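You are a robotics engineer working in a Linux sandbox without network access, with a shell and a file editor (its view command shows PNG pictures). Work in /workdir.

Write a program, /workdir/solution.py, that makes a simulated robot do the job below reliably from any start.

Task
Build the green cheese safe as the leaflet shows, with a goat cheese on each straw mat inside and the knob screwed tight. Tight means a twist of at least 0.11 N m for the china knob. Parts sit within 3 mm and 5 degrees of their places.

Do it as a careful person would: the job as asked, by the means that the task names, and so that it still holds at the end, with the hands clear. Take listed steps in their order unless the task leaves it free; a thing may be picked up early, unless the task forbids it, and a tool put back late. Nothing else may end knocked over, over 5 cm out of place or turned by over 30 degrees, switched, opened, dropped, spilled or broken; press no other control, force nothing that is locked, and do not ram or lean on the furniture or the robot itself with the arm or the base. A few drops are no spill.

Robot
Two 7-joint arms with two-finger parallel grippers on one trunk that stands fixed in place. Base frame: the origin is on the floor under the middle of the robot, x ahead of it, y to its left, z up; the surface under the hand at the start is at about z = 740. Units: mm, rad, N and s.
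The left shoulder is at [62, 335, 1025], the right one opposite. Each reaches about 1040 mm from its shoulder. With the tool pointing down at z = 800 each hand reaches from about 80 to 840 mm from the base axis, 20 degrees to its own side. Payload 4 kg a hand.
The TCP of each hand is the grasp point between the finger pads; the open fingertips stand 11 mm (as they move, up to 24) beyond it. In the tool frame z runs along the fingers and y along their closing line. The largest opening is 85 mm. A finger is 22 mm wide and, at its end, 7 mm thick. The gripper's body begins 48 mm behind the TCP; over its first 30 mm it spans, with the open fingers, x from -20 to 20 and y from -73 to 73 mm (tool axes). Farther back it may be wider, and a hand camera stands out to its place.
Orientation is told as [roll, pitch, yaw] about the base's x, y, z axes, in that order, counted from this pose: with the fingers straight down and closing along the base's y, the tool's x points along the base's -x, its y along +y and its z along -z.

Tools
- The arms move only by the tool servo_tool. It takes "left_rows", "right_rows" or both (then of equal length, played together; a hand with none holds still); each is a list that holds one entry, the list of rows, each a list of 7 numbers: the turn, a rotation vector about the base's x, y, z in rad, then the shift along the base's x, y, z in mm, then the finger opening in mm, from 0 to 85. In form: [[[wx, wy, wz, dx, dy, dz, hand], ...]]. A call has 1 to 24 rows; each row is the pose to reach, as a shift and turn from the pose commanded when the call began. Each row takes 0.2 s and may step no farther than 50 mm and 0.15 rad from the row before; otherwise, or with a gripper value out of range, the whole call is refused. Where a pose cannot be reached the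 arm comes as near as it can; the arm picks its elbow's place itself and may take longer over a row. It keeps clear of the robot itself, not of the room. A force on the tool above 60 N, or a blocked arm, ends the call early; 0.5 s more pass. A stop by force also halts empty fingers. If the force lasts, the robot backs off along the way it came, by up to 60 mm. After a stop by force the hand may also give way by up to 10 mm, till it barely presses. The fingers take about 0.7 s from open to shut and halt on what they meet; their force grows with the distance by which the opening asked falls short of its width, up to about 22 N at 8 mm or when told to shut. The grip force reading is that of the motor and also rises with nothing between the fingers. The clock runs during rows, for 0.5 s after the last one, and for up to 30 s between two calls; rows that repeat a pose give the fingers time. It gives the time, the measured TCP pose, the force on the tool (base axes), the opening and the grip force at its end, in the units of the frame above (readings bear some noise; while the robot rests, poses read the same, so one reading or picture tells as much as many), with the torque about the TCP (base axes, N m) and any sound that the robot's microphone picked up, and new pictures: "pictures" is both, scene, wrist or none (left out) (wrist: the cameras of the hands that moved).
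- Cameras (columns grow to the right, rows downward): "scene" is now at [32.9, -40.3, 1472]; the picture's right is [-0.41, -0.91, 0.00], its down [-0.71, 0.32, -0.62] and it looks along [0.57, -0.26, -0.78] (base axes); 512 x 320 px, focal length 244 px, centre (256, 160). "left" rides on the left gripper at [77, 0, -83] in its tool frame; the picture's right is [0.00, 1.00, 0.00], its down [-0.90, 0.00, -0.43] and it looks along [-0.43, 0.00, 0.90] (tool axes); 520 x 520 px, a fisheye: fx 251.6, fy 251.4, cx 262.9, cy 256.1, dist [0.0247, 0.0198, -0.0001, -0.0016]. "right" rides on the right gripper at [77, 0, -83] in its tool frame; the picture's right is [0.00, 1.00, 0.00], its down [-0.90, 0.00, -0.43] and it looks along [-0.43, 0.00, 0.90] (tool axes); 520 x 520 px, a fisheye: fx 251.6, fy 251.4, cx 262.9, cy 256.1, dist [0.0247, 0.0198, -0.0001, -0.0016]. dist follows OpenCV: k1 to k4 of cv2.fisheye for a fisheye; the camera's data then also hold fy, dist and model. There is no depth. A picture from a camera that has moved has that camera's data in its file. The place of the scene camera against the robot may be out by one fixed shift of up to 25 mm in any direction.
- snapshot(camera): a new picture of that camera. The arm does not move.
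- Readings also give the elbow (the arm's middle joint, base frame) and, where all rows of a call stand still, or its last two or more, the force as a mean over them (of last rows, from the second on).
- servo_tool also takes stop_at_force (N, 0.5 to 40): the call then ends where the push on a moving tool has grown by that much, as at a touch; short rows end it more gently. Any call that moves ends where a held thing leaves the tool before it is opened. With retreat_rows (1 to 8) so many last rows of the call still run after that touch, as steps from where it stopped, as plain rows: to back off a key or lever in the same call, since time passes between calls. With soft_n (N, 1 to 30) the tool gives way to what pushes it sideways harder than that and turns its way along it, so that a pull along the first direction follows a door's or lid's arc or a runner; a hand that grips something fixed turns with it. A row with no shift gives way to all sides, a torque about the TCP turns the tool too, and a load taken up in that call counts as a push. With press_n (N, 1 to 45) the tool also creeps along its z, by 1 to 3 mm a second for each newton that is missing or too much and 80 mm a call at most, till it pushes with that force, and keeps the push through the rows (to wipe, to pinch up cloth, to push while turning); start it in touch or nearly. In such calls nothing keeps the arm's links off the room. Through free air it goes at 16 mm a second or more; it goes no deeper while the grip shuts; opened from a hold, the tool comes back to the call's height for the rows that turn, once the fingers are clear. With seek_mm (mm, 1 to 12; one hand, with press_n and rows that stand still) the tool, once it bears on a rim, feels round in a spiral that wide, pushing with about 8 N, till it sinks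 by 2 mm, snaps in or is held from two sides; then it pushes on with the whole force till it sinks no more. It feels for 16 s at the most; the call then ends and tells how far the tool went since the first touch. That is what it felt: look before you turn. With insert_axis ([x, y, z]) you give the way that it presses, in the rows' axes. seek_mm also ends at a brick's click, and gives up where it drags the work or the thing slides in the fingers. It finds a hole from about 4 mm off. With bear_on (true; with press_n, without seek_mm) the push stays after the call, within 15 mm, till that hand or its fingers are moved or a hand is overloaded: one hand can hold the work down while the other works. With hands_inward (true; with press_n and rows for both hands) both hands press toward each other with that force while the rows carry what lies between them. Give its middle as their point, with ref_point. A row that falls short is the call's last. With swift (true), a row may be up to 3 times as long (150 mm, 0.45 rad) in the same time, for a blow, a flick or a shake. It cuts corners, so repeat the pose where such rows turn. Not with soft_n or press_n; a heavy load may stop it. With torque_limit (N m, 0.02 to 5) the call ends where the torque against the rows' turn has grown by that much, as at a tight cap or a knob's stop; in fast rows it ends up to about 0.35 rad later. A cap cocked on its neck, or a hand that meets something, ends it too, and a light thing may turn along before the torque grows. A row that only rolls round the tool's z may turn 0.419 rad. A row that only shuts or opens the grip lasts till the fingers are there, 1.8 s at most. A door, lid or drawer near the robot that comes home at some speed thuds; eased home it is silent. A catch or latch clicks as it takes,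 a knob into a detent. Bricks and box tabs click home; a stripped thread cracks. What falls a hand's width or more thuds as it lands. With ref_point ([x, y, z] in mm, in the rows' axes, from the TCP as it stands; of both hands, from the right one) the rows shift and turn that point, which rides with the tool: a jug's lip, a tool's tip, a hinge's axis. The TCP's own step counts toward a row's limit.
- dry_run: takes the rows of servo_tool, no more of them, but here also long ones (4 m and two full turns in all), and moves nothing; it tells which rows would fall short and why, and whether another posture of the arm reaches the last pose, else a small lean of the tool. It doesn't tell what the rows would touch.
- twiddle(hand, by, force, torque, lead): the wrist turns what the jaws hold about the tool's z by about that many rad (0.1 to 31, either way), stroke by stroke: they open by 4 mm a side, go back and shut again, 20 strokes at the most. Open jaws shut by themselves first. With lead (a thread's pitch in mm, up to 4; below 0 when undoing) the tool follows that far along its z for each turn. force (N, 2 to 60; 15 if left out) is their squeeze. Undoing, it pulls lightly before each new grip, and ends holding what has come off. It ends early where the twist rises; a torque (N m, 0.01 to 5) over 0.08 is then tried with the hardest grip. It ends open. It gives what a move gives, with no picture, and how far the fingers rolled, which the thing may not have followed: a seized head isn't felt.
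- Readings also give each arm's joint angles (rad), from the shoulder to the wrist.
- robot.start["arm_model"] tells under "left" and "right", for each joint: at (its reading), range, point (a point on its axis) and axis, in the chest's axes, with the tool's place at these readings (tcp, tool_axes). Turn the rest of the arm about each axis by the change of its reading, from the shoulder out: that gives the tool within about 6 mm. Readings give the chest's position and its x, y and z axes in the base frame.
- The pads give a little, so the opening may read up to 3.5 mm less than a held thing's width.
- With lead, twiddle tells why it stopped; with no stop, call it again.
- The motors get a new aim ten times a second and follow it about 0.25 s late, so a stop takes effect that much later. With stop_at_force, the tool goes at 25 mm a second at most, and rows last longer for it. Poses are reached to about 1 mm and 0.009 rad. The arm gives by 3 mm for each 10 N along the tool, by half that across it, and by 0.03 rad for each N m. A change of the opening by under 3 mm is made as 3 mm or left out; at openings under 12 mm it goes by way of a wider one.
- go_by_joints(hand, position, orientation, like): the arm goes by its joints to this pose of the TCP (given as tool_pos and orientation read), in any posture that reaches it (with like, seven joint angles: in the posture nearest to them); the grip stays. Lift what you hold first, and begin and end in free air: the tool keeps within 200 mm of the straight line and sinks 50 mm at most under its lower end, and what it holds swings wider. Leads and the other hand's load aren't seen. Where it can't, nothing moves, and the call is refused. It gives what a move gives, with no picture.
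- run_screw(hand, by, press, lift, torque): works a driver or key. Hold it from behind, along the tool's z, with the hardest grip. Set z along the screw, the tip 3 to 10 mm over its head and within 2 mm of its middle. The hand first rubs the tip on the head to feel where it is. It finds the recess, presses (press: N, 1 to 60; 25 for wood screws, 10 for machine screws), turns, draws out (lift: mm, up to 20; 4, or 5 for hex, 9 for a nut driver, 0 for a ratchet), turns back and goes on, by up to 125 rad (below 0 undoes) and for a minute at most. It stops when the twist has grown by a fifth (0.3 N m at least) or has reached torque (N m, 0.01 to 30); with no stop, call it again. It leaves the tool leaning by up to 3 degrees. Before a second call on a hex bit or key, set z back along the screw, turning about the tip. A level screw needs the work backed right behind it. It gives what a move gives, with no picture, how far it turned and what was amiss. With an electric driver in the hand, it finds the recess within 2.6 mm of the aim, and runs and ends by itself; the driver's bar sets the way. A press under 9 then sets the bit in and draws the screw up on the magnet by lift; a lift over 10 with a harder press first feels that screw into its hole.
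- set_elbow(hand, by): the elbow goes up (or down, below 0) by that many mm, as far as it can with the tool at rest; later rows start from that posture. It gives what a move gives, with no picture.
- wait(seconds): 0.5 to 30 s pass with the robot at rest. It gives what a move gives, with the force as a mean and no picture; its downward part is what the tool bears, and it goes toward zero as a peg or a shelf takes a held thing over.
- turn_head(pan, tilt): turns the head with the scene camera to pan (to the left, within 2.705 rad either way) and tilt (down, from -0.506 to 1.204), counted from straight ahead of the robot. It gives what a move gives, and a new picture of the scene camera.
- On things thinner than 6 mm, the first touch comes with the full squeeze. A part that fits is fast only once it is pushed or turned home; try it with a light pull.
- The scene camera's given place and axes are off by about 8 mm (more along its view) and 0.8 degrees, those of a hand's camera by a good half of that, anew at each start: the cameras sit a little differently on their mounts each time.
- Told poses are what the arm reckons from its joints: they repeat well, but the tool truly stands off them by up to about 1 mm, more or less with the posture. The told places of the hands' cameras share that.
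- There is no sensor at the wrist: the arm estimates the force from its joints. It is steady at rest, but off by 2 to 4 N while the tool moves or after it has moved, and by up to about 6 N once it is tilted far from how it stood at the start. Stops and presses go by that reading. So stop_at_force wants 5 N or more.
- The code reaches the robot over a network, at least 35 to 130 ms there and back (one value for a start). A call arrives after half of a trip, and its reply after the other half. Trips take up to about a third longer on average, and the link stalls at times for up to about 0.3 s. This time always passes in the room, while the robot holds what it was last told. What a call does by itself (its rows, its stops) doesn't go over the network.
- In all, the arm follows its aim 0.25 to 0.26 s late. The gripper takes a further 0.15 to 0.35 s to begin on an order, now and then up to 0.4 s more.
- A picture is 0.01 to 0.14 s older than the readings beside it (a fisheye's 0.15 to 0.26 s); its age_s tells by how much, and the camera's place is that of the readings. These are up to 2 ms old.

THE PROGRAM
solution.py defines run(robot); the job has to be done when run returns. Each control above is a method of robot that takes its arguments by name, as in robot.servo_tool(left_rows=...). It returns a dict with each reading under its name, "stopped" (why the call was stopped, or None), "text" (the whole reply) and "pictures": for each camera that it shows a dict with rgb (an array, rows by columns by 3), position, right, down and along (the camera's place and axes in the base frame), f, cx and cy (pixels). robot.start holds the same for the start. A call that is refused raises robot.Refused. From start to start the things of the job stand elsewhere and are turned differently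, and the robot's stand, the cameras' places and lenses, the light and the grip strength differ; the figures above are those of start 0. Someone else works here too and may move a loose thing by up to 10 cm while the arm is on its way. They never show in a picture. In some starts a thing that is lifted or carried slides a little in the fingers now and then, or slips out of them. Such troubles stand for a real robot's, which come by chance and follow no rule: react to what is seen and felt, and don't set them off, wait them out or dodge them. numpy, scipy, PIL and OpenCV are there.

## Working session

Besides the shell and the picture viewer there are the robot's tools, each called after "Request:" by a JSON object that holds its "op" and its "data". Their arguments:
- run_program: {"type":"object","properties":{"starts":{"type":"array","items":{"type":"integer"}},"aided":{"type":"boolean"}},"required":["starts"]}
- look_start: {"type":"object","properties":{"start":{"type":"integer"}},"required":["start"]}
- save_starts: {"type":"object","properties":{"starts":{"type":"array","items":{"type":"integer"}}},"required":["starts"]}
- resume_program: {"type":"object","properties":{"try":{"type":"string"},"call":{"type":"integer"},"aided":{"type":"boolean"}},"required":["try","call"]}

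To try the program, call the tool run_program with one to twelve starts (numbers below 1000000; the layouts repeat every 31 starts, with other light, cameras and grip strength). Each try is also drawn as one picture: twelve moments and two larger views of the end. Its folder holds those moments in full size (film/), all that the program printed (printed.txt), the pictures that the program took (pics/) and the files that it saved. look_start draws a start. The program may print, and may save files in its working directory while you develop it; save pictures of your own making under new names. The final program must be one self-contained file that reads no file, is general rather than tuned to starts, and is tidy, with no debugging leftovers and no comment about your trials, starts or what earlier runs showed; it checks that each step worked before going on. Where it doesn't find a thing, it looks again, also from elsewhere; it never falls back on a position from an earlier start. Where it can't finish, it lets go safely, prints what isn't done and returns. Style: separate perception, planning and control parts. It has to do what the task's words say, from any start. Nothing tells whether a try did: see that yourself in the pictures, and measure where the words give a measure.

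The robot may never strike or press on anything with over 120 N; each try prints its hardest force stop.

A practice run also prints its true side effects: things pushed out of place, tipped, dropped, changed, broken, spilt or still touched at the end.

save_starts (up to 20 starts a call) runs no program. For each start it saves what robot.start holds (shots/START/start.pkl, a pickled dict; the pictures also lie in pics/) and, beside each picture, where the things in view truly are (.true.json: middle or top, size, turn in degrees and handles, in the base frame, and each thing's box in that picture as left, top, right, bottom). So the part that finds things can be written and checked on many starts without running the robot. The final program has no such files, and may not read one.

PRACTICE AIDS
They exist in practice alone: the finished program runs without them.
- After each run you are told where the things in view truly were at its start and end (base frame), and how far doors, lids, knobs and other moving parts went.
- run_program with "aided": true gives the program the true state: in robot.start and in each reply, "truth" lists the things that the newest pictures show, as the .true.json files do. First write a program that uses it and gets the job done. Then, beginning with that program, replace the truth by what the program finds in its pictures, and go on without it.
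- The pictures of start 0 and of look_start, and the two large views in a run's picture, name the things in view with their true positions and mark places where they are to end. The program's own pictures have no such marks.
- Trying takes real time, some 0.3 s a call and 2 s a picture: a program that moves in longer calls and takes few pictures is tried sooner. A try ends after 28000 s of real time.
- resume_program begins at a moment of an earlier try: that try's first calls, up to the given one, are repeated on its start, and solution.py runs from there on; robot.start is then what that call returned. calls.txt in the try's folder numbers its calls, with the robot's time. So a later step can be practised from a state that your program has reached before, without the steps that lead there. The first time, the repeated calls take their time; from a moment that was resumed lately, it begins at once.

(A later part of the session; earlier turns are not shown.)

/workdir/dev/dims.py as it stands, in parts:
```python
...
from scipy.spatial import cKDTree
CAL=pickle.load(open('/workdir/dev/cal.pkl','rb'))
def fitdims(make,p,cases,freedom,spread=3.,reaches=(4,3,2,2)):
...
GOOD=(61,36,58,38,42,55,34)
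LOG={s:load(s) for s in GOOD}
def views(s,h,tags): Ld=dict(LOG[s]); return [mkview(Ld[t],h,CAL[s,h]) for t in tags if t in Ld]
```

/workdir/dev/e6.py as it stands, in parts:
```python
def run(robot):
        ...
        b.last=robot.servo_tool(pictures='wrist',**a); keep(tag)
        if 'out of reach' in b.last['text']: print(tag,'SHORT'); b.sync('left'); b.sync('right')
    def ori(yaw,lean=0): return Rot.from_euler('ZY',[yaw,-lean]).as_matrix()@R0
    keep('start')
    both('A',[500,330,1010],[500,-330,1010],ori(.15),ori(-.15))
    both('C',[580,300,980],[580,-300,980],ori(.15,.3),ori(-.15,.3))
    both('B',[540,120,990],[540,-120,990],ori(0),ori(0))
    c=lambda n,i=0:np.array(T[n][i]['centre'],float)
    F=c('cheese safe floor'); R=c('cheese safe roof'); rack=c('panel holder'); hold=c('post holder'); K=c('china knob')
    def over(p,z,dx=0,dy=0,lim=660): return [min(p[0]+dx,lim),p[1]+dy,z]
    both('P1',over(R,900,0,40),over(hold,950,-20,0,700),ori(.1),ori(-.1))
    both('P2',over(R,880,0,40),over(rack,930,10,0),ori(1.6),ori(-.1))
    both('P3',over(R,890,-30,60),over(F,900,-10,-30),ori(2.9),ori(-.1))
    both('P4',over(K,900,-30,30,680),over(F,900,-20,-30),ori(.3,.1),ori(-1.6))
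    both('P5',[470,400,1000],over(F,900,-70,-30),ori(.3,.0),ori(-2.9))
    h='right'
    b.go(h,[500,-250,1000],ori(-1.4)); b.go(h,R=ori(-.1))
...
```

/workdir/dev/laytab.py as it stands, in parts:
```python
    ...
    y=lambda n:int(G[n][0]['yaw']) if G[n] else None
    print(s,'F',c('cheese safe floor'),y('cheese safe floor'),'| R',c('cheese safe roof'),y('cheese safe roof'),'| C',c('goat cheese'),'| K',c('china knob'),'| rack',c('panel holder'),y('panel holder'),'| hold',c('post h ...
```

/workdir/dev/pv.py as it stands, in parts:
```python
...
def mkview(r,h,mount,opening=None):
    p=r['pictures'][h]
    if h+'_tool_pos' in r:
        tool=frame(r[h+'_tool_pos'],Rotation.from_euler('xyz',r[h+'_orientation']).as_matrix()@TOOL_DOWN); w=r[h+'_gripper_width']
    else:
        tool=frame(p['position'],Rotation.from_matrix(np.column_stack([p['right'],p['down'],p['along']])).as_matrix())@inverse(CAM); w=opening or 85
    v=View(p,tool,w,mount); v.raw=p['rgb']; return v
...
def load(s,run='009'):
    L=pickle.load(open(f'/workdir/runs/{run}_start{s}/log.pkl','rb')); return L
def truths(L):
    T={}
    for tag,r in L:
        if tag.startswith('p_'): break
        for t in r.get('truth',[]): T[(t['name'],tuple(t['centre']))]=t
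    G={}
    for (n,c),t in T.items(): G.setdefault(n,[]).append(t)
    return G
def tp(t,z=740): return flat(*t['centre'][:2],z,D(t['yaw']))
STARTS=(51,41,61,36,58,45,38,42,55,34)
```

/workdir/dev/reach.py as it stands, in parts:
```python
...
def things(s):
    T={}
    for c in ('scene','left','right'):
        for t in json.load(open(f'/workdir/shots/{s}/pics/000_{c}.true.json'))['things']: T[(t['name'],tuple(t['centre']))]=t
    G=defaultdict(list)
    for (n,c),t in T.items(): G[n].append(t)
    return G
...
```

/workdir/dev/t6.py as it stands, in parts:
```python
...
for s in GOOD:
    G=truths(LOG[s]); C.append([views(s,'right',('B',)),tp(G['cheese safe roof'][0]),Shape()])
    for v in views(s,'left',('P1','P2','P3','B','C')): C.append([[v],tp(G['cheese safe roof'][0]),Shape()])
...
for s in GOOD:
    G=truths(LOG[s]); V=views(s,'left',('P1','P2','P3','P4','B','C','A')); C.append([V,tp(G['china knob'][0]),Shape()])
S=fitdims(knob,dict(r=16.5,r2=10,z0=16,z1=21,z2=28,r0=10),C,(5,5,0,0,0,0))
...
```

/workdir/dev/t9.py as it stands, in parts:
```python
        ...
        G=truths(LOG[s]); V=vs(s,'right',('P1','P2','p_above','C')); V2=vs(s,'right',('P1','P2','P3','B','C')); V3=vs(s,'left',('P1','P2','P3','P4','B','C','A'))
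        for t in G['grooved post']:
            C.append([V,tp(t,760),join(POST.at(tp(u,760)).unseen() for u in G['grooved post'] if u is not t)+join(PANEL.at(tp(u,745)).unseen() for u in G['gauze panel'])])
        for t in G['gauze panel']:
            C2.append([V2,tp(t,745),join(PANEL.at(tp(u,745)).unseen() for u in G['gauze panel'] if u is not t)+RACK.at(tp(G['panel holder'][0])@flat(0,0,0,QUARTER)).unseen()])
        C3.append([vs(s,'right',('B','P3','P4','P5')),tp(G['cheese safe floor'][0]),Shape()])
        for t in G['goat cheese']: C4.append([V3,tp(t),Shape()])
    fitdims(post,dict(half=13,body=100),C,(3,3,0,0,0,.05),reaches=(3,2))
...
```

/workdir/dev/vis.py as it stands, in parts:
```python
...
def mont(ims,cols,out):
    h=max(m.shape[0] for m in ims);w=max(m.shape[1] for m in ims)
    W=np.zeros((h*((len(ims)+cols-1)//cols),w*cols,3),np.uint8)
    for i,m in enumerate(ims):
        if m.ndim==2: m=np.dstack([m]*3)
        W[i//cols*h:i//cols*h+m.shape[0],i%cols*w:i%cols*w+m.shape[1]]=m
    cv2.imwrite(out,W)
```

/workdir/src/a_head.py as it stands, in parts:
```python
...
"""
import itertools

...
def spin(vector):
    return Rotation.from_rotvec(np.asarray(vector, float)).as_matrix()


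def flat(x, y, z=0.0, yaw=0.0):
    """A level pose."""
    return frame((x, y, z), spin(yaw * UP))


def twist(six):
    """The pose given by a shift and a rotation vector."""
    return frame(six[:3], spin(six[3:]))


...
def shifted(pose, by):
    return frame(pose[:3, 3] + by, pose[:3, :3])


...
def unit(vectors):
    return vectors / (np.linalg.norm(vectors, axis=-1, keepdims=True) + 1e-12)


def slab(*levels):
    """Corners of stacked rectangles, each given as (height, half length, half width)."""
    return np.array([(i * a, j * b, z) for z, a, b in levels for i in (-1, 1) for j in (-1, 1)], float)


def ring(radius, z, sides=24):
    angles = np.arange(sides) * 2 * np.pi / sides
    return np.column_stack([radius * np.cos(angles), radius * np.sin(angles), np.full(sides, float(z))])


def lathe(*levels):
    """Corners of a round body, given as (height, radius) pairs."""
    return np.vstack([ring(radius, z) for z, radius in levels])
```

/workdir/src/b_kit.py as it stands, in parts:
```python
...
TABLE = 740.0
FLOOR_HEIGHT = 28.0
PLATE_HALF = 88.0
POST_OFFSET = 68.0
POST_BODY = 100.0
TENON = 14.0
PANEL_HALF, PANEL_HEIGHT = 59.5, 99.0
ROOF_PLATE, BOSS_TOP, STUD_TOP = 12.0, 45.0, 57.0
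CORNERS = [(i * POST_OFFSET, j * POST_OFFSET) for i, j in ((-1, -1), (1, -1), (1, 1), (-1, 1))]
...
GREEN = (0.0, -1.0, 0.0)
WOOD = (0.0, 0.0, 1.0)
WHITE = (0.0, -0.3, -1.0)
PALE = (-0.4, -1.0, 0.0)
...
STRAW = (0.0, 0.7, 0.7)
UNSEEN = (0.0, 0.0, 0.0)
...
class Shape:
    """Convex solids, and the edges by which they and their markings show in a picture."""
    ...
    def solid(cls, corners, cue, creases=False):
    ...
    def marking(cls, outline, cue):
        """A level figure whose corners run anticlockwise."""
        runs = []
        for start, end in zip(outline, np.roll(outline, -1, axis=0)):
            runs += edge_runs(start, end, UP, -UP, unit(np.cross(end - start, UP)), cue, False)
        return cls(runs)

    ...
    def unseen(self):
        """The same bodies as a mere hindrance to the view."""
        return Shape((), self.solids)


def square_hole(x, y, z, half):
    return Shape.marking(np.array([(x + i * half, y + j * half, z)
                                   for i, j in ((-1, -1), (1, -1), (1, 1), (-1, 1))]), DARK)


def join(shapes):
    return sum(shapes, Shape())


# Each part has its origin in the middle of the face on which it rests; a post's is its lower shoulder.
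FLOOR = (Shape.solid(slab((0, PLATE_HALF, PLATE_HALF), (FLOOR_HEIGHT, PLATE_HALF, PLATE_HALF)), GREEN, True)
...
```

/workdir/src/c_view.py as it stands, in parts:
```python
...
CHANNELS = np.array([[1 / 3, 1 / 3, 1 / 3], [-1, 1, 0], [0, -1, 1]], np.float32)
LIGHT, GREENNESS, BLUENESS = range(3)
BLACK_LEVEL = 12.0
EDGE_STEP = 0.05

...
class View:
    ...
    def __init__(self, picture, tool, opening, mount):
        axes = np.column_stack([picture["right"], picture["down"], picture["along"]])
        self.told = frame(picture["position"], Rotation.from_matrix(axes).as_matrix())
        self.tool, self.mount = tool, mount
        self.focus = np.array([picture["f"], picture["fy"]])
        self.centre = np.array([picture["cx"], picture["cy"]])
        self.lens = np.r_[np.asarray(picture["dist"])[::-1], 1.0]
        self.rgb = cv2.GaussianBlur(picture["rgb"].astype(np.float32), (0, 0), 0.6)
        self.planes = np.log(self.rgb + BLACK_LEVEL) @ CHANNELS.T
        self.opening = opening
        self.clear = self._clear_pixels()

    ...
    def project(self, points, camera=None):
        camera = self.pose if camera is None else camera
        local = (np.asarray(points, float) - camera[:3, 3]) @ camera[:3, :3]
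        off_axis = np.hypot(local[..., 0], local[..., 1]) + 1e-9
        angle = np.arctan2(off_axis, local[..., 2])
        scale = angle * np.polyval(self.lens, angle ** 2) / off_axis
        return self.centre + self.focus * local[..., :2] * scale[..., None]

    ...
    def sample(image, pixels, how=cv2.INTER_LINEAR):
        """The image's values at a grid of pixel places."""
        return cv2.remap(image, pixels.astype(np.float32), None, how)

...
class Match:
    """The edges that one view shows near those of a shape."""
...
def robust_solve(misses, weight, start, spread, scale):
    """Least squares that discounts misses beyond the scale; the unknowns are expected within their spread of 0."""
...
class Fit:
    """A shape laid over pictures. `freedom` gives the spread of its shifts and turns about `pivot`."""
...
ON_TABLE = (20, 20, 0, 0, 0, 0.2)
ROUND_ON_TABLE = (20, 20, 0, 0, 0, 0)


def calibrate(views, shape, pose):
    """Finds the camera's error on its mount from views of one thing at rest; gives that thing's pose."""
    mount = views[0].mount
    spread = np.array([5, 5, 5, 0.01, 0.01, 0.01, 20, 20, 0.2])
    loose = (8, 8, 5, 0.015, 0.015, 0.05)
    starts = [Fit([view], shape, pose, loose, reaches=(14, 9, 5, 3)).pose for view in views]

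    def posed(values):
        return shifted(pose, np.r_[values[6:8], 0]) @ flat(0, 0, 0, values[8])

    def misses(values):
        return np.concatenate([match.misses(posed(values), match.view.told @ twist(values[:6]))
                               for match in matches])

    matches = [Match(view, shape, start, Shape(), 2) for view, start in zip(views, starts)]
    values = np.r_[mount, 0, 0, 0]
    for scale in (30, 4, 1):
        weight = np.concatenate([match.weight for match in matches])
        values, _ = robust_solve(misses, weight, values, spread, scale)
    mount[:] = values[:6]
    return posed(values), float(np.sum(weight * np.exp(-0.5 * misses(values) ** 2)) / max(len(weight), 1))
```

View /workdir/v/a.png

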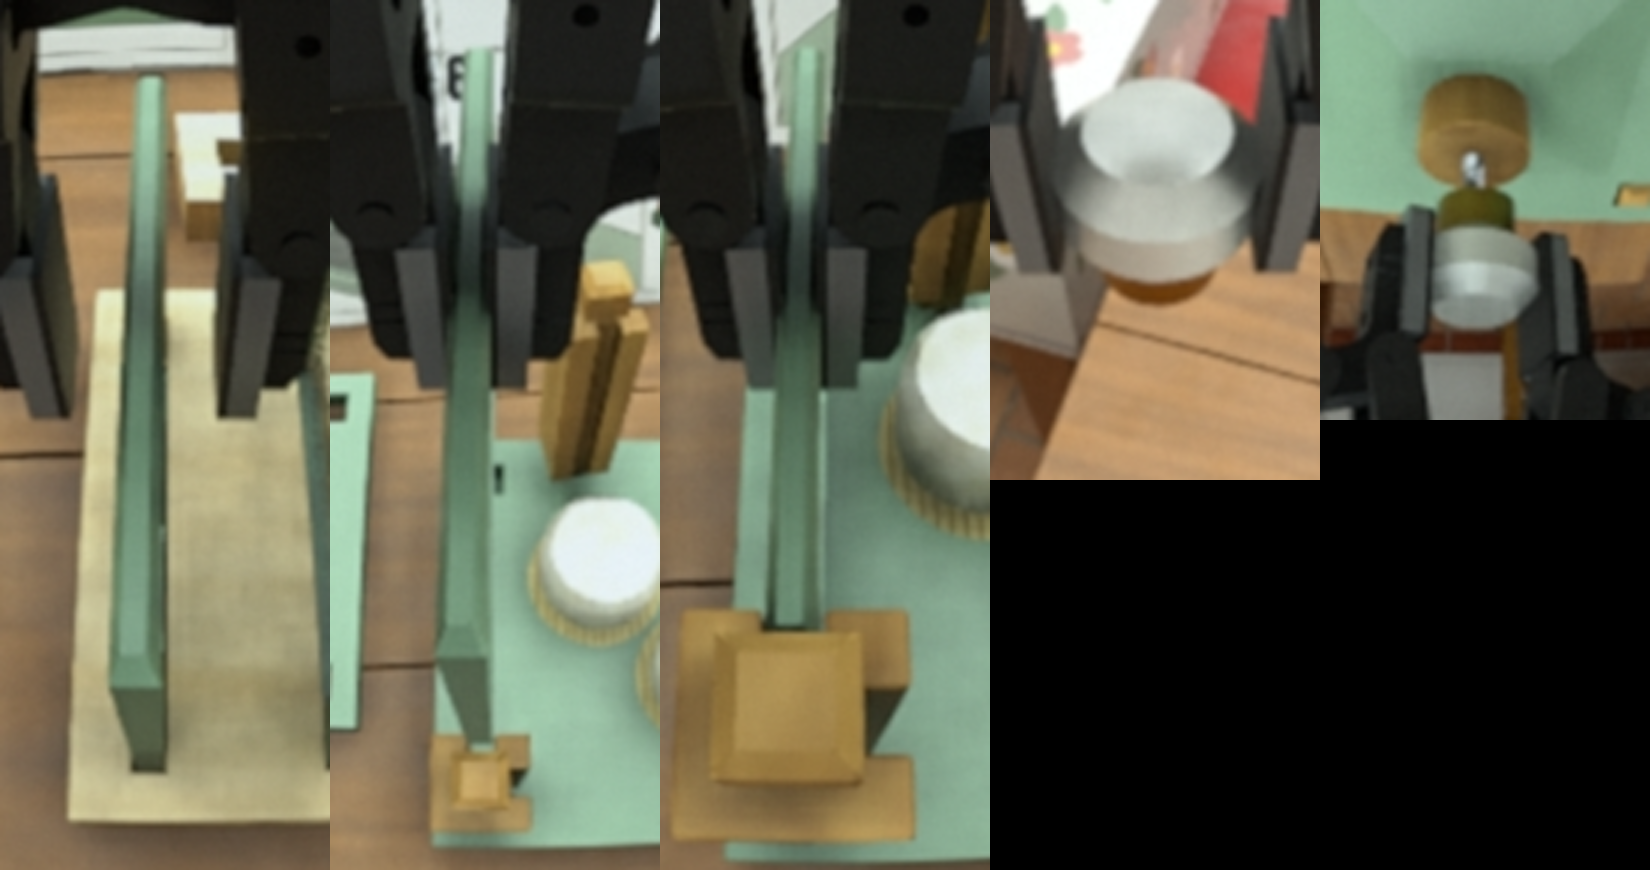

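```bash
cd /workdir; python3 - <<'E'
import re
p='src/b_kit.py'; s=open(p).read()
i=s.index('# Each part has its origin')
s=s[:i]+'''def plate(height, hole):
    return (Shape.solid(slab((0, PLATE_HALF, PLATE_HALF), (height, PLATE_HALF, PLATE_HALF)), GREEN, True)
            + join(square_hole(x, y, height, hole / 2) for x, y in CORNERS))


# Each thing has its origin in the middle of the face on which it rests. A post's is in its lower
# shoulder, and its grooves face +x and +y. The leaflet's is in its front foot, and it leans toward +x.
FLOOR = plate(FLOOR_HEIGHT, 14.6)
MAT = Shape.marking(ring(29.5, 0), STRAW)
CHEESE = Shape.solid(lathe((0, 20.5), (5, 25), (27, 25), (32, 20.5)), WHITE)
POST = (Shape.solid(slab((0, 13, 13), (POST_BODY, 13, 13)), WOOD, True)
        + Shape.solid(slab((POST_BODY, 7, 7), (POST_BODY + 10, 7, 7), (POST_BODY + TENON, 5, 5)), WOOD)
        + Shape.solid(slab((-TENON, 5, 5), (0, 7, 7)), UNSEEN))
PANEL = Shape.solid(slab((0, 56, 1.7), (4, 59.5, 3), (95, 59.5, 3), (PANEL_HEIGHT, 56, 1.7)), GREEN, True)
ROOF = (plate(ROOF_PLATE, 15.6) + Shape.solid(slab((ROOF_PLATE, 54, 54), (29, 20, 20)), UNSEEN)
        + Shape.solid(lathe((29, 17), (BOSS_TOP, 17)), WOOD)
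        + Shape.solid(lathe((BOSS_TOP, 3), (STUD_TOP, 3)), UNSEEN))
KNOB = (Shape.solid(lathe((15, 15), (18, 16.5), (28, 16.5), (34, 11.3)), WHITE)
        + Shape.solid(lathe((0, 11.5), (15, 11.5)), UNSEEN))
HOLDER = Shape.solid(slab((0, 26, 108), (HOLDER_HEIGHT, 26, 108)), PALE, True)
RACK = Shape.solid(slab((0, 72, 80), (24, 72, 80)), PALE, True)
LEAFLET = Shape.solid(slab((0, 96, 210), (265, 2, 210)) + (96, 0, 0), WHITE)
'''
s=s.replace("PANEL_HALF, PANEL_HEIGHT = 59.5, 99.0","PANEL_HEIGHT = 99.0\nHOLDER_HEIGHT, RACK_SEAT = 20.0, 5.0")
open(p,'w').write(s)
p='src/c_view.py'; s=open(p).read()
s=s.replace("BLACK_LEVEL = 12.0\nEDGE_STEP = 0.05","GAMMA, BLACK_LEVEL = 2.2, 4.0\nEDGE_STEP = 0.11")
s=s.replace('''        self.rgb = cv2.GaussianBlur(picture["rgb"].astype(np.float32), (0, 0), 0.6)
        self.planes = np.log(self.rgb + BLACK_LEVEL) @ CHANNELS.T
''','''        self.rgb = cv2.GaussianBlur((255 * (picture["rgb"] / 255) ** GAMMA).astype(np.float32), (0, 0), 0.6)
        self.planes = np.log(self.rgb + BLACK_LEVEL) @ CHANNELS.T / GAMMA
''')
i=s.index('def calibrate(')
s=s[:i]+'''def calibrate(views, things):
    """Finds a camera's error on its mount from its views of things at rest, given as (shape, rough pose)."""
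    mount = views[0].mount
    spread = np.r_[4, 4, 7, 0.007, 0.007, 0.007, [20, 20, 0.2] * len(things)]

    def posed(values, index):
        x, y, yaw = values[6 + 3 * index:9 + 3 * index]
        return shifted(things[index][1], (x, y, 0)) @ flat(0, 0, 0, yaw)

    def misses(values):
        error, poses = twist(values[:6]), [posed(values, index) for index in range(len(things))]
        return np.concatenate([match.misses(poses[index], match.view.told @ error) for index, match in matches])

    matches = []
    for (index, (shape, pose)), view in itertools.product(enumerate(things), views):
        fit = Fit([view], shape, pose, ROUGHLY, reaches=(14, 9, 5, 3))
        if fit.support > 30 and fit.quality > 0.5:
            matches.append((index, Match(view, shape, fit.pose, Shape(), 2)))
    if len(matches) < 3:
        return False
    values = np.r_[mount, np.zeros(3 * len(things))]
    weight = np.concatenate([match.weight for _, match in matches])
    for scale in (30, 4, 1):
        values, doubt = robust_solve(misses, weight, values, spread, scale)
    mount[:] = values[:6]
    return doubt[:3].max() < 1.5 and np.average(np.abs(misses(values)) < 1.5, weights=weight) > 0.8


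'''
s=s.replace("ROUND_ON_TABLE = (20, 20, 0, 0, 0, 0)\n","ROUND_ON_TABLE = (20, 20, 0, 0, 0, 0)\nROUGHLY = (8, 8, 5, 0.015, 0.015, 0.05)\n")
open(p,'w').write(s)
E
cat > src/d_find.py <<'E'
SEARCH_CORNER, SEARCH_CELL, SEARCH_SIZE = np.array([300.0, -660.0]), 3.0, (250, 440)


class Slices:
    """Pictures blended on level planes. What lies at a plane's height shows sharp on it, seen from above."""

    def __init__(self, views):
        self.views, self.planes = views, {}
        self.grid = np.stack(np.indices(SEARCH_SIZE), axis=-1) * SEARCH_CELL + SEARCH_CORNER
        self.casts = [np.median(image[weight > 0.3 * weight.max()], axis=0) if weight.any() else 0.0
                      for image, weight in (self._lay(view, TABLE) for view in views)]

    def _lay(self, view, z):
        points = np.dstack([self.grid, np.full(SEARCH_SIZE, z)])
        pixels = view.project(points)
        nearness = 1e5 / np.sum((points - view.pose[:3, 3]) ** 2, axis=2)
        return view.sample(view.planes, pixels), view.sample(view.clear, pixels, cv2.INTER_NEAREST) * nearness

    def at(self, z):
        if z not in self.planes:
            total, weights = 0.0, 1e-6
            for view, cast in zip(self.views, self.casts):
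                image, weight = self._lay(view, z)
                total, weights = total + (image - cast) * weight[..., None], weights + weight[..., None]
            self.planes[z] = (total / weights).astype(np.float32)
        return self.planes[z]

    def spots(self, pattern, count):
        """The places (x, y, yaw) that look most like the pattern, best first."""
        half = int(pattern.radius / SEARCH_CELL)
        along, across = (np.indices((2 * half + 1, 2 * half + 1)) - half) * SEARCH_CELL
        best, yaws = np.full(SEARCH_SIZE, -np.inf), np.zeros(SEARCH_SIZE)
        for yaw in pattern.yaws:
            x, y = np.cos(yaw) * along + np.sin(yaw) * across, np.cos(yaw) * across - np.sin(yaw) * along
            score = 0.0
            for height, gains, outline, inside, outside in pattern.terms:
                beyond = outline(x, y)
                within, around = (beyond > -inside) & (beyond <= 0), (beyond > 2) & (beyond < outside)
                kernel = (within / within.sum() - around / around.sum()).astype(np.float32)
                score = score + cv2.filter2D(self.at(TABLE + height) @ np.float32(gains), -1, kernel)
            yaws[score > best] = yaw
            best = np.maximum(best, score)
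        found = []
        for _ in range(count):
            cell = np.unravel_index(best.argmax(), SEARCH_SIZE)
            found.append((*self.grid[cell], yaws[cell], best[cell]))
            best[np.linalg.norm(self.grid - self.grid[cell], axis=2) < pattern.apart] = -np.inf
        return found


def oblong(half_x, half_y):
    return lambda x, y: np.maximum(np.abs(x) - half_x, np.abs(y) - half_y)


def disc(radius):
    return lambda x, y: np.hypot(x, y) - radius


def corner_holes(x, y):
    return oblong(6, 6)(np.abs(x) - POST_OFFSET, np.abs(y) - POST_OFFSET)


# A pattern's terms: height over the table, gains of the channels, outline, and the widths of
# the bands inside and outside it whose colours are compared.
Pattern = namedtuple("Pattern", "radius yaws apart terms")
Kind = namedtuple("Kind", "name count shape rest pattern")
GREENER, WHITER, DARKER, WOODIER, PALER = (0, 1, 0), (0.2, 0, 1), (-0.2, 0, 0), (0, 0, -1), (0.4, 1, 0)


def degrees(start, end, step):
    return np.radians(np.arange(start, end, step))


def plate_terms(height):
    return [(height, GREENER, oblong(87, 87), 12, 12), (height, DARKER, corner_holes, 9, 10)]


FLOORS = Kind("floor", 1, FLOOR, 0.0, Pattern(145, degrees(0, 90, 5), 60, plate_terms(FLOOR_HEIGHT)))
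ROOFS = Kind("roof", 1, ROOF, 0.0, Pattern(
    145, degrees(0, 90, 5), 60, plate_terms(ROOF_PLATE) + [(42, (0, -1, 0), disc(15), 16, 30)]))
CHEESES = Kind("cheese", 2, CHEESE, 0.0, Pattern(45, [0.0], 30, [(28, WHITER, disc(24), 25, 18)]))
KNOBS = Kind("knob", 1, KNOB, 0.0, Pattern(33, [0.0], 20, [(28, WHITER, disc(15), 16, 14)]))
POSTS = Kind("post", 4, POST, HOLDER_HEIGHT, Pattern(
    42, [0.0], 25, [(z, WOODIER, disc(13), 14, 24) for z in (42, 80, 115)]))
PANELS = Kind("panel", 4, PANEL, RACK_SEAT, Pattern(
    75, degrees(-90, 90, 4), 25, [(z, GREENER, oblong(58, 3), 5, 14) for z in (28, 98)]))
HOLDERS = Kind("holder", 1, HOLDER, 0.0, Pattern(
    130, degrees(-90, 90, 5), 40, [(20, PALER, oblong(25, 107), 10, 12)]))
RACKS = Kind("rack", 1, RACK, 0.0, Pattern(130, degrees(-90, 90, 5), 40, [(24, PALER, oblong(71, 79), 10, 12)]))
LEAFLETS = Kind("leaflet", 1, LEAFLET, 0.0, Pattern(250, degrees(-30, 31, 3), 60, [
    (z, WHITER, lambda x, y, z=z: np.where(x < 0.36 * z + 30, np.maximum(0.36 * z - x, np.abs(y) - 210), 99), 30, 20)
    for z in (0, 42)]))


E
sed -i 's/^import itertools/import itertools\nfrom collections import namedtuple/' src/a_head.py
cat > dev/t10.py <<'E'
from pv import *
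import time
NAMES={'floor':'cheese safe floor','roof':'cheese safe roof','cheese':'goat cheese','knob':'china knob','post':'grooved post','panel':'gauze panel','holder':'post holder','rack':'panel holder','leaflet':'cheese safe leaflet'}
CAL={}
for s in STARTS:
    L=load(s); G=truths(L); Ld=dict(L); t0=time.time()
    M={h:np.zeros(6) for h in('left','right')}
    V=[mkview(Ld[t],h,M[h]) for t in 'ACB' for h in M]
    S=Slices(V); out=[]
    def rep(K,n):
        sp=S.spots(K.pattern,n); T=np.array([np.array(t['centre'][:2])-([96,0] if K is LEAFLETS else 0) for t in G.get(NAMES[K.name],[])]).reshape(-1,2)
        d=[np.linalg.norm(T-p[:2],axis=1).min() if len(T) else 99 for p in sp]
        out.append(K.name+' '+' '.join(('%.2f(%d)'%(p[3],e) if e<20 else '[%.2f]'%p[3]) for p,e in zip(sp,d))); return sp
    r=rep(ROOFS,2)[0]; f=[p for p in rep(FLOORS,3) if np.hypot(p[0]-r[0],p[1]-r[1])>150][0]
    th=[(FLOOR,flat(f[0],f[1],740,f[2])),(ROOF,flat(r[0],r[1],740,r[2]))]
    for h in M:
        ok=calibrate([mkview(Ld[t],h,M[h]) for t in ('A','C','B','P2','P3','P4','P5')],th); CAL[s,h]=M[h]
        VV=[mkview(Ld[t],h,M[h]) for t in ('B','P2','P3','P4','P5')]
        e=[Fit(VV,sh,p,ON_TABLE).pose[:2,3]-G[n][0]['centre'][:2] for (sh,p),n in zip(th,('cheese safe floor','cheese safe roof'))]
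        out.append('%s %s %s %s'%(h,ok,*np.round(e,1)))
    V=[mkview(Ld[t],h,M[h]) for t in 'ACB' for h in M]; S=Slices(V); out.append('\n    ')
    for K in (CHEESES,KNOBS,POSTS,PANELS,HOLDERS,RACKS,LEAFLETS): rep(K,K.count+2)
    print(s,'%.1fs'%(time.time()-t0),' | '.join(out))
    if s==58:
        ims=[np.clip(128+300*S.at(z)[...,c],0,255).astype(np.uint8)[::-1,::-1] for z,c in((768,1),(768,2),(820,2),(838,1),(760,0),(740,2))]
        mont([cv2.resize(i,None,fx=1.5,fy=1.5) for i in ims],2,'/workdir/v/a.png')
pickle.dump(CAL,open('/workdir/dev/cal.pkl','wb'))
E
python3 dev/t10.py
```

```text
51 3.7s roof 0.80(7) [0.31] | floor 0.29(5) [0.24] [0.15] | left True [-0.3  1.6] [0.5 1.7] | right False [-3.3  2.2] [-3.6  2.4] | 
     | cheese [0.36] 0.34(2) [0.28] [0.27] | knob 0.35(1) [0.35] [0.26] | post [0.51] 0.43(8) 0.37(4) [0.35] [0.35] 0.34(7) | panel 0.35(2) 0.33(2) 0.32(3) 0.32(8) [0.28] 0.28(19) | holder [0.27] [0.26] [0.25] | rack [0.44] [0.29] [0.27] | leaflet [0.27] [0.24] [0.22]
41 3.7s roof 0.67(7) [0.27] | floor [0.38] 0.30(11) [0.15] | left True [ 1.  -0.1] [0.6 0. ] | right False [-2.  0.] [-0.5  0.9] | 
     | cheese [0.34] [0.29] [0.28] 0.28(1) | knob [0.34] 0.32(1) [0.27] | post [0.64] 0.56(9) [0.53] 0.52(10) 0.49(12) 0.48(14) | panel 0.36(1) 0.35(1) 0.33(1) [0.31] [0.29] [0.28] | holder [0.33] [0.30] [0.24] | rack [0.40] [0.29] [0.28] | leaflet [0.37] [0.27] [0.26]
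61 3.7s roof 0.70(9) [0.33] | floor [0.37] 0.24(4) [0.14] | left True [-0.4 -1.1] [-1.4 -1.9] | right True [0.1 0.8] [-1.1 -0.3] | 
     | cheese 0.35(3) [0.33] [0.31] 0.30(3) | knob [0.33] 0.31(5) [0.30] | post [0.60] 0.57(2) 0.50(10) [0.49] 0.49(7) 0.45(5) | panel 0.31(4) 0.29(5) [0.29] 0.28(7) [0.28] [0.27] | holder [0.34] [0.30] [0.29] | rack [0.40] [0.31] [0.30] | leaflet [0.60] [0.47] [0.37]
36 3.8s roof 0.79(5) [0.29] | floor 0.38(6) [0.27] [0.15] | left True [-1.6  0. ] [-2.6  0.6] | right True [-0.1  0.1] [-1.  0.] | 
     | cheese 0.30(2) 0.30(3) [0.27] [0.26] | knob 0.30(2) [0.26] [0.25] | post [0.62] 0.53(2) [0.50] [0.49] 0.48(7) 0.47(6) | panel [0.34] [0.33] 0.32(4) 0.32(5) 0.30(2) [0.30] | holder [0.33] [0.28] [0.28] | rack [0.42] [0.29] [0.28] | leaflet [0.56] [0.45] [0.36]
58 3.3s roof 0.50(7) [0.25] | floor 0.25(2) [0.23] [0.15] | left True [-1.5  0.4] [-1.5 -0.5] | right True [0.2 0.8] [-0.4  0.6] | 
     | cheese 0.35(2) [0.32] [0.30] [0.28] | knob 0.32(2) [0.30] [0.27] | post 0.56(1) [0.46] 0.41(7) [0.39] [0.38] [0.37] | panel 0.36(6) 0.32(1) [0.31] 0.30(4) [0.29] 0.29(1) | holder [0.33] [0.31] [0.26] | rack [0.44] [0.29] [0.26] | leaflet [0.36] 0.35(1) [0.31]
45 3.1s roof 0.67(0) [0.26] | floor [0.39] 0.36(4) [0.15] | left True [ 2.4 -1.1] [0.1 1.5] | right False [ -2.7 -12.7] [ -2.  -11.4] | 
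     | cheese [0.36] [0.28] [0.27] 0.27(1) | knob [0.36] 0.26(3) [0.25] | post [0.48] [0.45] 0.41(14) 0.33(17) [0.32] [0.32] | panel 0.35(12) [0.33] [0.32] 0.31(10) 0.30(15) [0.29] | holder [0.26] [0.25] [0.23] | rack [0.38] 0.26(13) [0.26] | leaflet [0.30] 0.29(8) [0.25]
38 3.2s roof 0.70(6) [0.31] | floor 0.33(2) [0.28] [0.16] | left True [-1.  -0.5] [-1.2 -0.2] | right True [1.2 0.1] [0.9 0.7] | 
     | cheese 0.37(1) [0.33] [0.30] 0.30(5) | knob 0.37(3) [0.32] [0.27] | post 0.51(2) 0.43(7) [0.38] [0.36] [0.36] 0.35(6) | panel 0.38(7) [0.37] [0.33] 0.33(0) [0.31] 0.29(5) | holder [0.29] [0.26] [0.26] | rack [0.51] [0.31] [0.29] | leaflet [0.36] [0.33] [0.29]
42 3.3s roof 0.85(6) [0.27] | floor [0.45] 0.35(5) [0.16] | left True [1.2 0.2] [ 0.8 -0.3] | right True [0.2 0.7] [-0.3  0.9] | 
     | cheese 0.35(1) 0.33(4) [0.32] [0.32] | knob 0.37(2) [0.31] [0.31] | post [0.70] [0.52] 0.48(2) [0.43] 0.43(4) 0.40(1) | panel 0.40(5) [0.38] [0.37] [0.37] [0.34] 0.32(1) | holder [0.34] [0.28] [0.28] | rack [0.40] [0.34] [0.30] | leaflet [0.39] [0.31] [0.29]
55 3.3s roof 0.79(3) [0.29] | floor 0.36(1) [0.27] [0.21] | left True [ 0.5 -0.8] [ 0.5 -0.7] | right True [ 0.  -0.8] [-0.  -0.8] | 
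     | cheese [0.34] [0.30] 0.28(1) 0.27(2) | knob [0.32] [0.27] 0.27(1) | post 0.65(0) [0.58] 0.56(3) 0.47(8) [0.46] 0.43(7) | panel 0.42(1) 0.36(1) [0.35] 0.34(2) 0.31(2) [0.31] | holder [0.27] [0.26] [0.26] | rack [0.48] [0.32] [0.28] | leaflet [0.32] [0.29] [0.28]
34 3.1s roof 0.61(5) [0.35] | floor [0.37] 0.27(5) [0.15] | left True [0.9 1. ] [0.9 1.2] | right True [0.1 0.4] [-1.4  0.7] | 
     | cheese 0.36(2) [0.35] [0.34] 0.33(2) | knob [0.36] [0.33] 0.31(3) | post [0.89] 0.60(4) [0.57] [0.56] [0.52] 0.51(5) | panel 0.29(1) 0.28(1) 0.26(4) [0.24] [0.24] [0.24] | holder [0.34] [0.28] [0.28] | rack [0.44] 0.37(2) [0.30] | leaflet [0.69] [0.54] [0.43]
```

View /workdir/v/a.png

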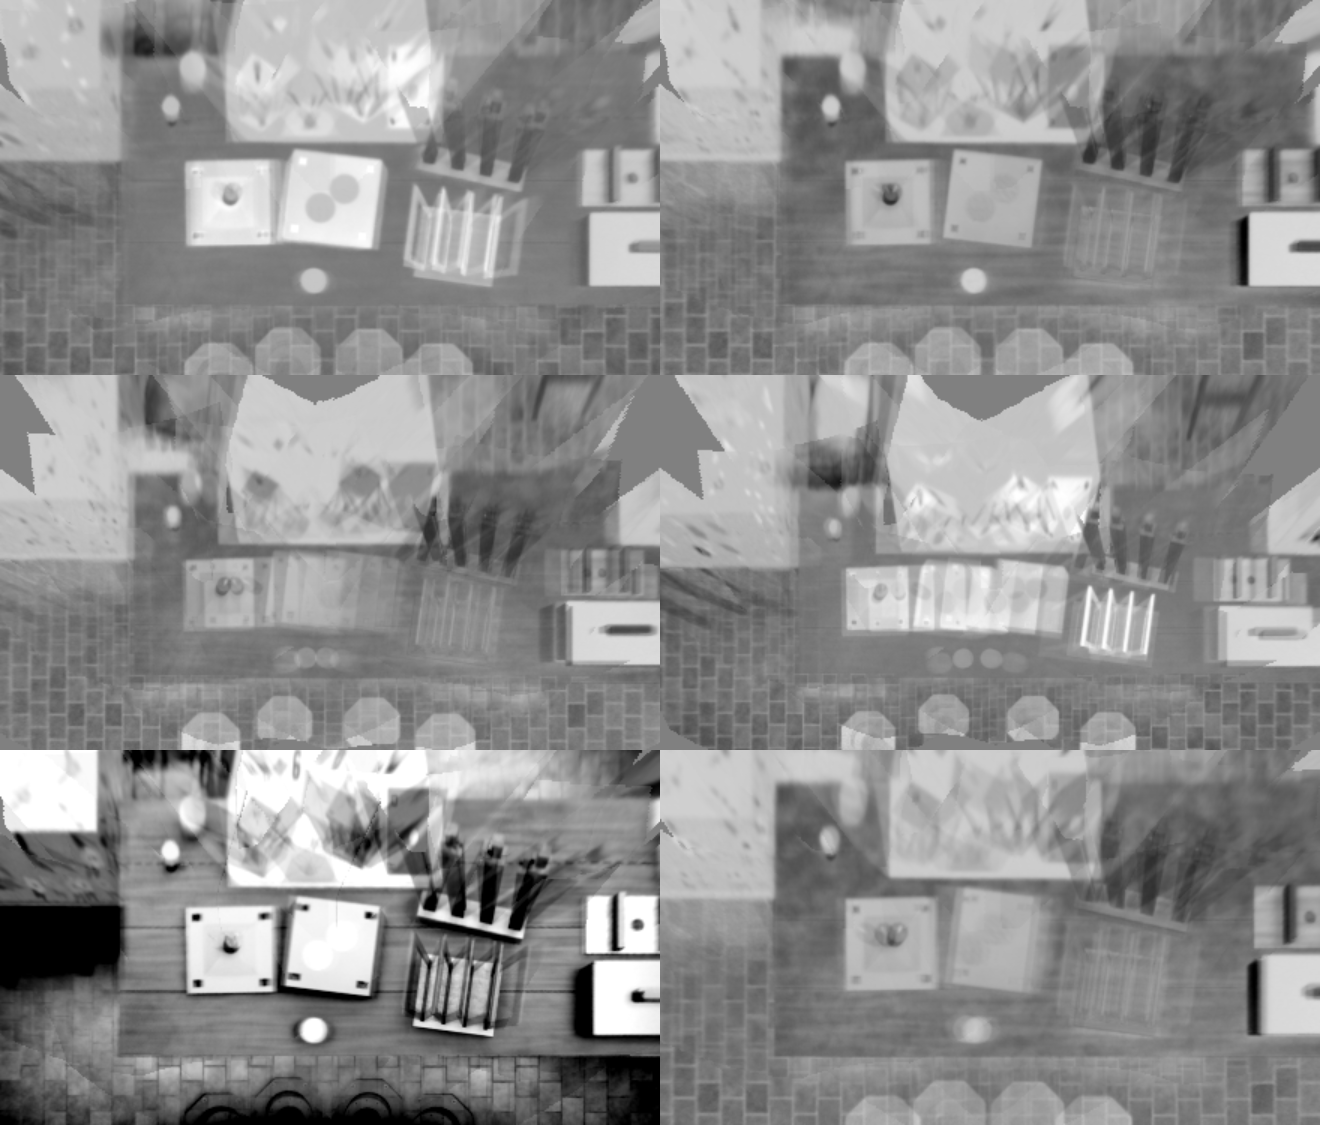

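```bash
cd /workdir; cat > src/d_find.py <<'E'
SEARCH_CORNER, SEARCH_CELL, SEARCH_SIZE = np.array([300.0, -690.0]), 3.0, (250, 460)
FULL_CONTRAST = 0.12


class Slices:
    """Pictures blended on level planes. What lies at a plane's height shows sharp on it, seen from above."""

    def __init__(self, views):
        self.views, self.planes = views, {}
        self.grid = np.stack(np.indices(SEARCH_SIZE), axis=-1) * SEARCH_CELL + SEARCH_CORNER
        self.casts = [np.median(image[weight >= 0.3 * weight.max()], axis=0)
                      for image, weight in (self._lay(view, 0.0) for view in views)]

    def _lay(self, view, height):
        points = np.dstack([self.grid, np.full(SEARCH_SIZE, TABLE + height)])
        pixels = view.project(points)
        nearness = 1e5 / np.sum((points - view.pose[:3, 3]) ** 2, axis=2)
        return view.sample(view.planes, pixels), view.sample(view.clear, pixels, cv2.INTER_NEAREST) * nearness

    def at(self, height, gains):
        """How much of a colour shows at a height over the table."""
        if height not in self.planes:
            total, weights = 0.0, 1e-6
            for view, cast in zip(self.views, self.casts):
                image, weight = self._lay(view, height)
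                total, weights = total + (image - cast) * weight[..., None], weights + weight[..., None]
            self.planes[height] = cv2.GaussianBlur((total / weights).astype(np.float32), (0, 0), 0.6)
        return self.planes[height] @ np.float32(gains)

    def spots(self, probes, yaws, count):
        """The level poses at which most probes find their contrast, best first, each with its score."""
        rim = int(max(np.linalg.norm([inside, outside], axis=1).max() for _, _, inside, outside in probes)
                  / SEARCH_CELL) + 1
        images = {key: np.pad(self.at(*key) / FULL_CONTRAST, rim) for key in {probe[:2] for probe in probes}}
        best, best_yaw = np.full(SEARCH_SIZE, -1.0), np.zeros(SEARCH_SIZE)
        for yaw in yaws:
            turn, score = spin(yaw * UP)[:2, :2] / SEARCH_CELL, 0.0
            for height, gains, *places in probes:
                inside, outside = (images[height, gains][i:i + SEARCH_SIZE[0], j:j + SEARCH_SIZE[1]]
                                   for i, j in np.round(places @ turn.T).astype(int) + rim)
                score = score + np.clip(inside - outside, -1, 1) / len(probes)
            best_yaw[score > best] = yaw
            best = np.maximum(best, score)
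        found = []
        for _ in range(count):
            cell = np.unravel_index(best.argmax(), SEARCH_SIZE)
            found.append((flat(*self.grid[cell], TABLE, best_yaw[cell]), float(best[cell])))
            best[np.linalg.norm(self.grid - self.grid[cell], axis=2) < 25] = -1
        return found


# A probe compares two places on a slice: (height, gains of the channels, inside, outside).
GREENER, REDDER, WHITER, WOODIER = (0, 1, 0), (0, -1, 0), (0.1, 0, 0.7), (0, 0, -1)
DARKER, PALER = (-0.4, 0, 0), (0.3, 0.7, 0)


def round_probes(height, gains, inner, outer, centre=(0, 0), count=12):
    return [(height, gains, centre + inner * way[:2], centre + outer * way[:2]) for way in ring(1, 0, count)]


def side_probes(height, gains, start, end, inner, outer, count):
    """Probes along a straight edge, with the outside on its right."""
    outward = unit(np.subtract(end, start)[::-1] * (1.0, -1.0))
    return [(height, gains, place - inner * outward, place + outer * outward)
            for place in np.linspace(start, end, 2 * count + 1)[1::2]]


def oblong_probes(height, gains, half_x, half_y, count):
    corners = np.array([(-1, -1), (1, -1), (1, 1), (-1, 1)]) * (half_x, half_y)
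    return [probe for start, end in zip(corners, np.roll(corners, -1, axis=0))
            for probe in side_probes(height, gains, start, end, 5, 8, count)]


def plate_probes(height):
    return (oblong_probes(height, GREENER, PLATE_HALF, PLATE_HALF, 4)
            + [probe for corner in CORNERS for probe in round_probes(height, DARKER, 3, 13, corner, 4)])


def post_probes(y):
    """A post that stands in the holder, and its stretch of the holder."""
    flanks = [(height, WOODIER, np.array([0, y + 6 * side]), np.array([0, y + 24 * side]))
              for height in (20, 60, 98) for side in (-1, 1)]
    return flanks + [(20, PALER, np.array([-20, y]), np.array([x, y])) for x in (-6, -36)]


def panel_probes(y):
    return [(98, GREENER, np.array([x, y]), np.array([x * reach, y + side]))
            for x in (-51, -18, 18, 51) for reach, side in ((1, -12), (1, 12), (1.4, 0)) if side or abs(x) > 50]


def degrees(start, end, step):
    return np.radians(np.arange(start, end, step))


ROOF_PROBES = plate_probes(ROOF_PLATE) + round_probes(42, REDDER, 8, 34)
CHEESE_PROBES = round_probes(28, WHITER, 18, 36)
KNOB_PROBES = round_probes(28, WHITER, 9, 24)
LEAFLET_PROBES = (side_probes(0, WHITER, (0, 210), (0, -210), 6, 7, 24)
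                  + [probe for z in (0, 42) for side in (-1, 1) for probe in side_probes(
                      z, WHITER, *[(0.36 * z + x, 210 * side) for x in (30, 5)[::side]], 8, 12, 2)])


E
cat >> src/b_kit.py <<'E'
POST_SLOTS, PANEL_SLOTS = (-87.0, -29.0, 29.0, 87.0), (-63.0, -21.0, 21.0, 63.0)


E
cat > dev/t10.py <<'E'
from pv import *
import time
CAL=pickle.load(open('/workdir/dev/cal.pkl','rb'))
for s in STARTS:
    L=load(s); G=truths(L); Ld=dict(L); t0=time.time()
    M={h:np.zeros(6) for h in('left','right')}
    V=[mkview(Ld[t],h,M[h]) for t in 'ACB' for h in M]
    S=Slices(V); out=[]
    def rep(name,pr,yaws,n):
        sp=S.spots(pr,yaws,n); T=np.array([np.array(t['centre'][:2])-([96,0] if 'leaf' in name else 0) for t in G.get(name,[])]).reshape(-1,2)
        d=[np.linalg.norm(T-p[:2,3],axis=1).min() if len(T) else 99 for p,_ in sp]
        out.append(name.split()[-1]+' '+' '.join(('%.2f(%d)'%(p[1],e) if e<20 else '[%.2f]'%p[1]) for p,e in zip(sp,d))); return sp
    rep('cheese safe roof',ROOF_PROBES,degrees(0,90,4),2); rep('cheese safe floor',plate_probes(28),degrees(0,90,4),3)
    V=[mkview(Ld[t],h,CAL[s,h] if (s,h)!=(45,'right') else M[h]) for t in 'ACB' for h in M]; S=Slices(V)
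    rep('goat cheese',CHEESE_PROBES,[0.],4); rep('china knob',KNOB_PROBES,[0.],3)
    rep('post holder',[p for y in POST_SLOTS for p in post_probes(y)],degrees(-60,61,4),2)
    rep('panel holder',[p for y in PANEL_SLOTS for p in panel_probes(y)],degrees(-90,90,4),2)
    rep('cheese safe leaflet',LEAFLET_PROBES,degrees(-30,31,2),3)
    print(s,'%.1fs'%(time.time()-t0),' | '.join(out))
E
python3 dev/t10.py
cat > dev/t11.py <<'E'
from dims import *
def roof2(H,hole,r,top): return (plate(H,hole)+Shape.solid(slab((H,54,54),(29,20,20)),UNSEEN)+Shape.solid(lathe((29,r),(top,r)),WOOD))
C=[]
for s in GOOD:
    G=truths(LOG[s]); m=np.zeros(6); Ld=dict(LOG[s]); V=[mkview(Ld[t],'right',m) for t in ('A','C','B','P2','P3','P4','P5')]
    calibrate(V,[(FLOOR,tp(G['cheese safe floor'][0]))]); V=[mkview(Ld[t],'right',m) for t in ('B','P3','P4','P5','p_over','up') if t in Ld]
    C.append([V,tp(G['cheese safe roof'][0]),FLOOR.at(tp(G['cheese safe floor'][0])).unseen()])
fitdims(roof2,dict(H=12,hole=15.6,r=17,top=45),C,(3,3,0,0,0,.05))
C=[]
for s in GOOD:
    G=truths(LOG[s]); m=np.zeros(6); Ld=dict(LOG[s]); V=[mkview(Ld[t],'left',m) for t in ('A','C','B','P1','P2','P3','P5')]
    calibrate(V,[(FLOOR,tp(G['cheese safe floor'][0]))]); V=[mkview(Ld[t],'left',m) for t in ('A','C','B','P1','P5') if t in Ld]
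    C.append([V,tp(G['cheese safe roof'][0]),FLOOR.at(tp(G['cheese safe floor'][0])).unseen()])
fitdims(roof2,dict(H=12,hole=15.6,r=17,top=45),C,(3,3,0,0,0,.05))
E
python3 dev/t11.py
```

```text
51 1.4s roof 1.00(7) [0.65] | floor 1.00(5) [0.72] [0.68] | cheese 0.99(2) [0.97] 0.92(4) [0.84] | knob 1.00(7) [0.86] [0.83] | holder 0.99(4) [0.77] | holder 1.00(6) [0.75] | leaflet 0.78(3) [0.76] [0.67]
41 1.4s roof 1.00(7) [0.79] | floor 1.00(8) [0.99] [0.59] | cheese 1.00(5) [1.00] 0.94(7) [0.90] | knob 1.00(5) [0.89] [0.87] | holder 1.00(5) [0.77] | holder 1.00(4) [0.75] | leaflet 0.96(1) [0.78] [0.70]
61 1.4s roof 1.00(11) [0.55] | floor [1.00] 0.77(2) [0.57] | cheese 1.00(10) 1.00(9) [0.96] [0.96] | knob 1.00(7) [0.88] [0.87] | holder 1.00(5) [0.83] | holder 1.00(3) [0.80] | leaflet 0.90(9) [0.84] [0.68]
36 1.4s roof 1.00(8) [0.74] | floor 1.00(6) [0.79] [0.53] | cheese 1.00(11) 1.00(9) [0.96] [0.91] | knob 1.00(8) [0.99] [0.86] | holder 1.00(3) [0.74] | holder 1.00(2) [0.79] | leaflet 0.90(2) [0.70] [0.65]
58 1.3s roof 1.00(5) [0.59] | floor 0.88(1) [0.76] [0.59] | cheese 1.00(8) [1.00] [0.88] 0.88(9) | knob 1.00(7) [0.92] [0.88] | holder 0.99(3) [0.74] | holder 1.00(2) [0.80] | leaflet 1.00(2) [0.72] [0.71]
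45 1.4s roof 1.00(3) [0.59] | floor [1.00] 1.00(4) [0.62] | cheese 1.00(4) 1.00(6) [0.95] [0.88] | knob 0.99(3) [0.82] [0.79] | holder 1.00(7) [0.78] | holder 0.91(9) [0.82] | leaflet [0.85] [0.82] 0.79(14)
38 1.2s roof 1.00(6) [0.58] | floor 1.00(2) [0.84] [0.57] | cheese 1.00(9) [1.00] 0.99(8) [0.83] | knob 1.00(8) [0.99] [0.84] | holder 0.96(4) [0.72] | holder 0.99(5) [0.83] | leaflet 0.95(17) [0.76] [0.75]
42 1.2s roof 1.00(9) [0.56] | floor [1.00] 0.91(7) [0.49] | cheese 1.00(10) 1.00(2) [0.96] [0.84] | knob 1.00(7) [0.89] [0.88] | holder 1.00(4) [0.78] | holder 1.00(0) [0.75] | leaflet 0.96(3) [0.73] [0.72]
55 1.2s roof 1.00(3) [0.69] | floor 1.00(2) [0.76] [0.48] | cheese 1.00(8) 1.00(5) [0.96] [0.88] | knob 1.00(5) [0.78] [0.78] | holder 1.00(3) [0.76] | holder 1.00(5) [0.78] | leaflet [0.84] 0.82(8) [0.80]
34 1.2s roof 1.00(5) [0.52] | floor [1.00] 0.85(5) [0.51] | cheese 1.00(7) 1.00(7) [1.00] [0.97] | knob [1.00] 1.00(3) [0.89] | holder 1.00(5) [0.76] | holder 0.97(8) [0.88] | leaflet [0.79] 0.76(5) [0.71]
{'H': (12.05, 0.07), 'hole': (15.89, 0.12), 'r': (17.06, 0.07), 'top': (45.11, 0.2)} rms 0.37
{'H': (12.39, 0.07), 'hole': (15.84, 0.09), 'r': (17.1, 0.06), 'top': (45.1, 0.23)} rms 0.31
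```

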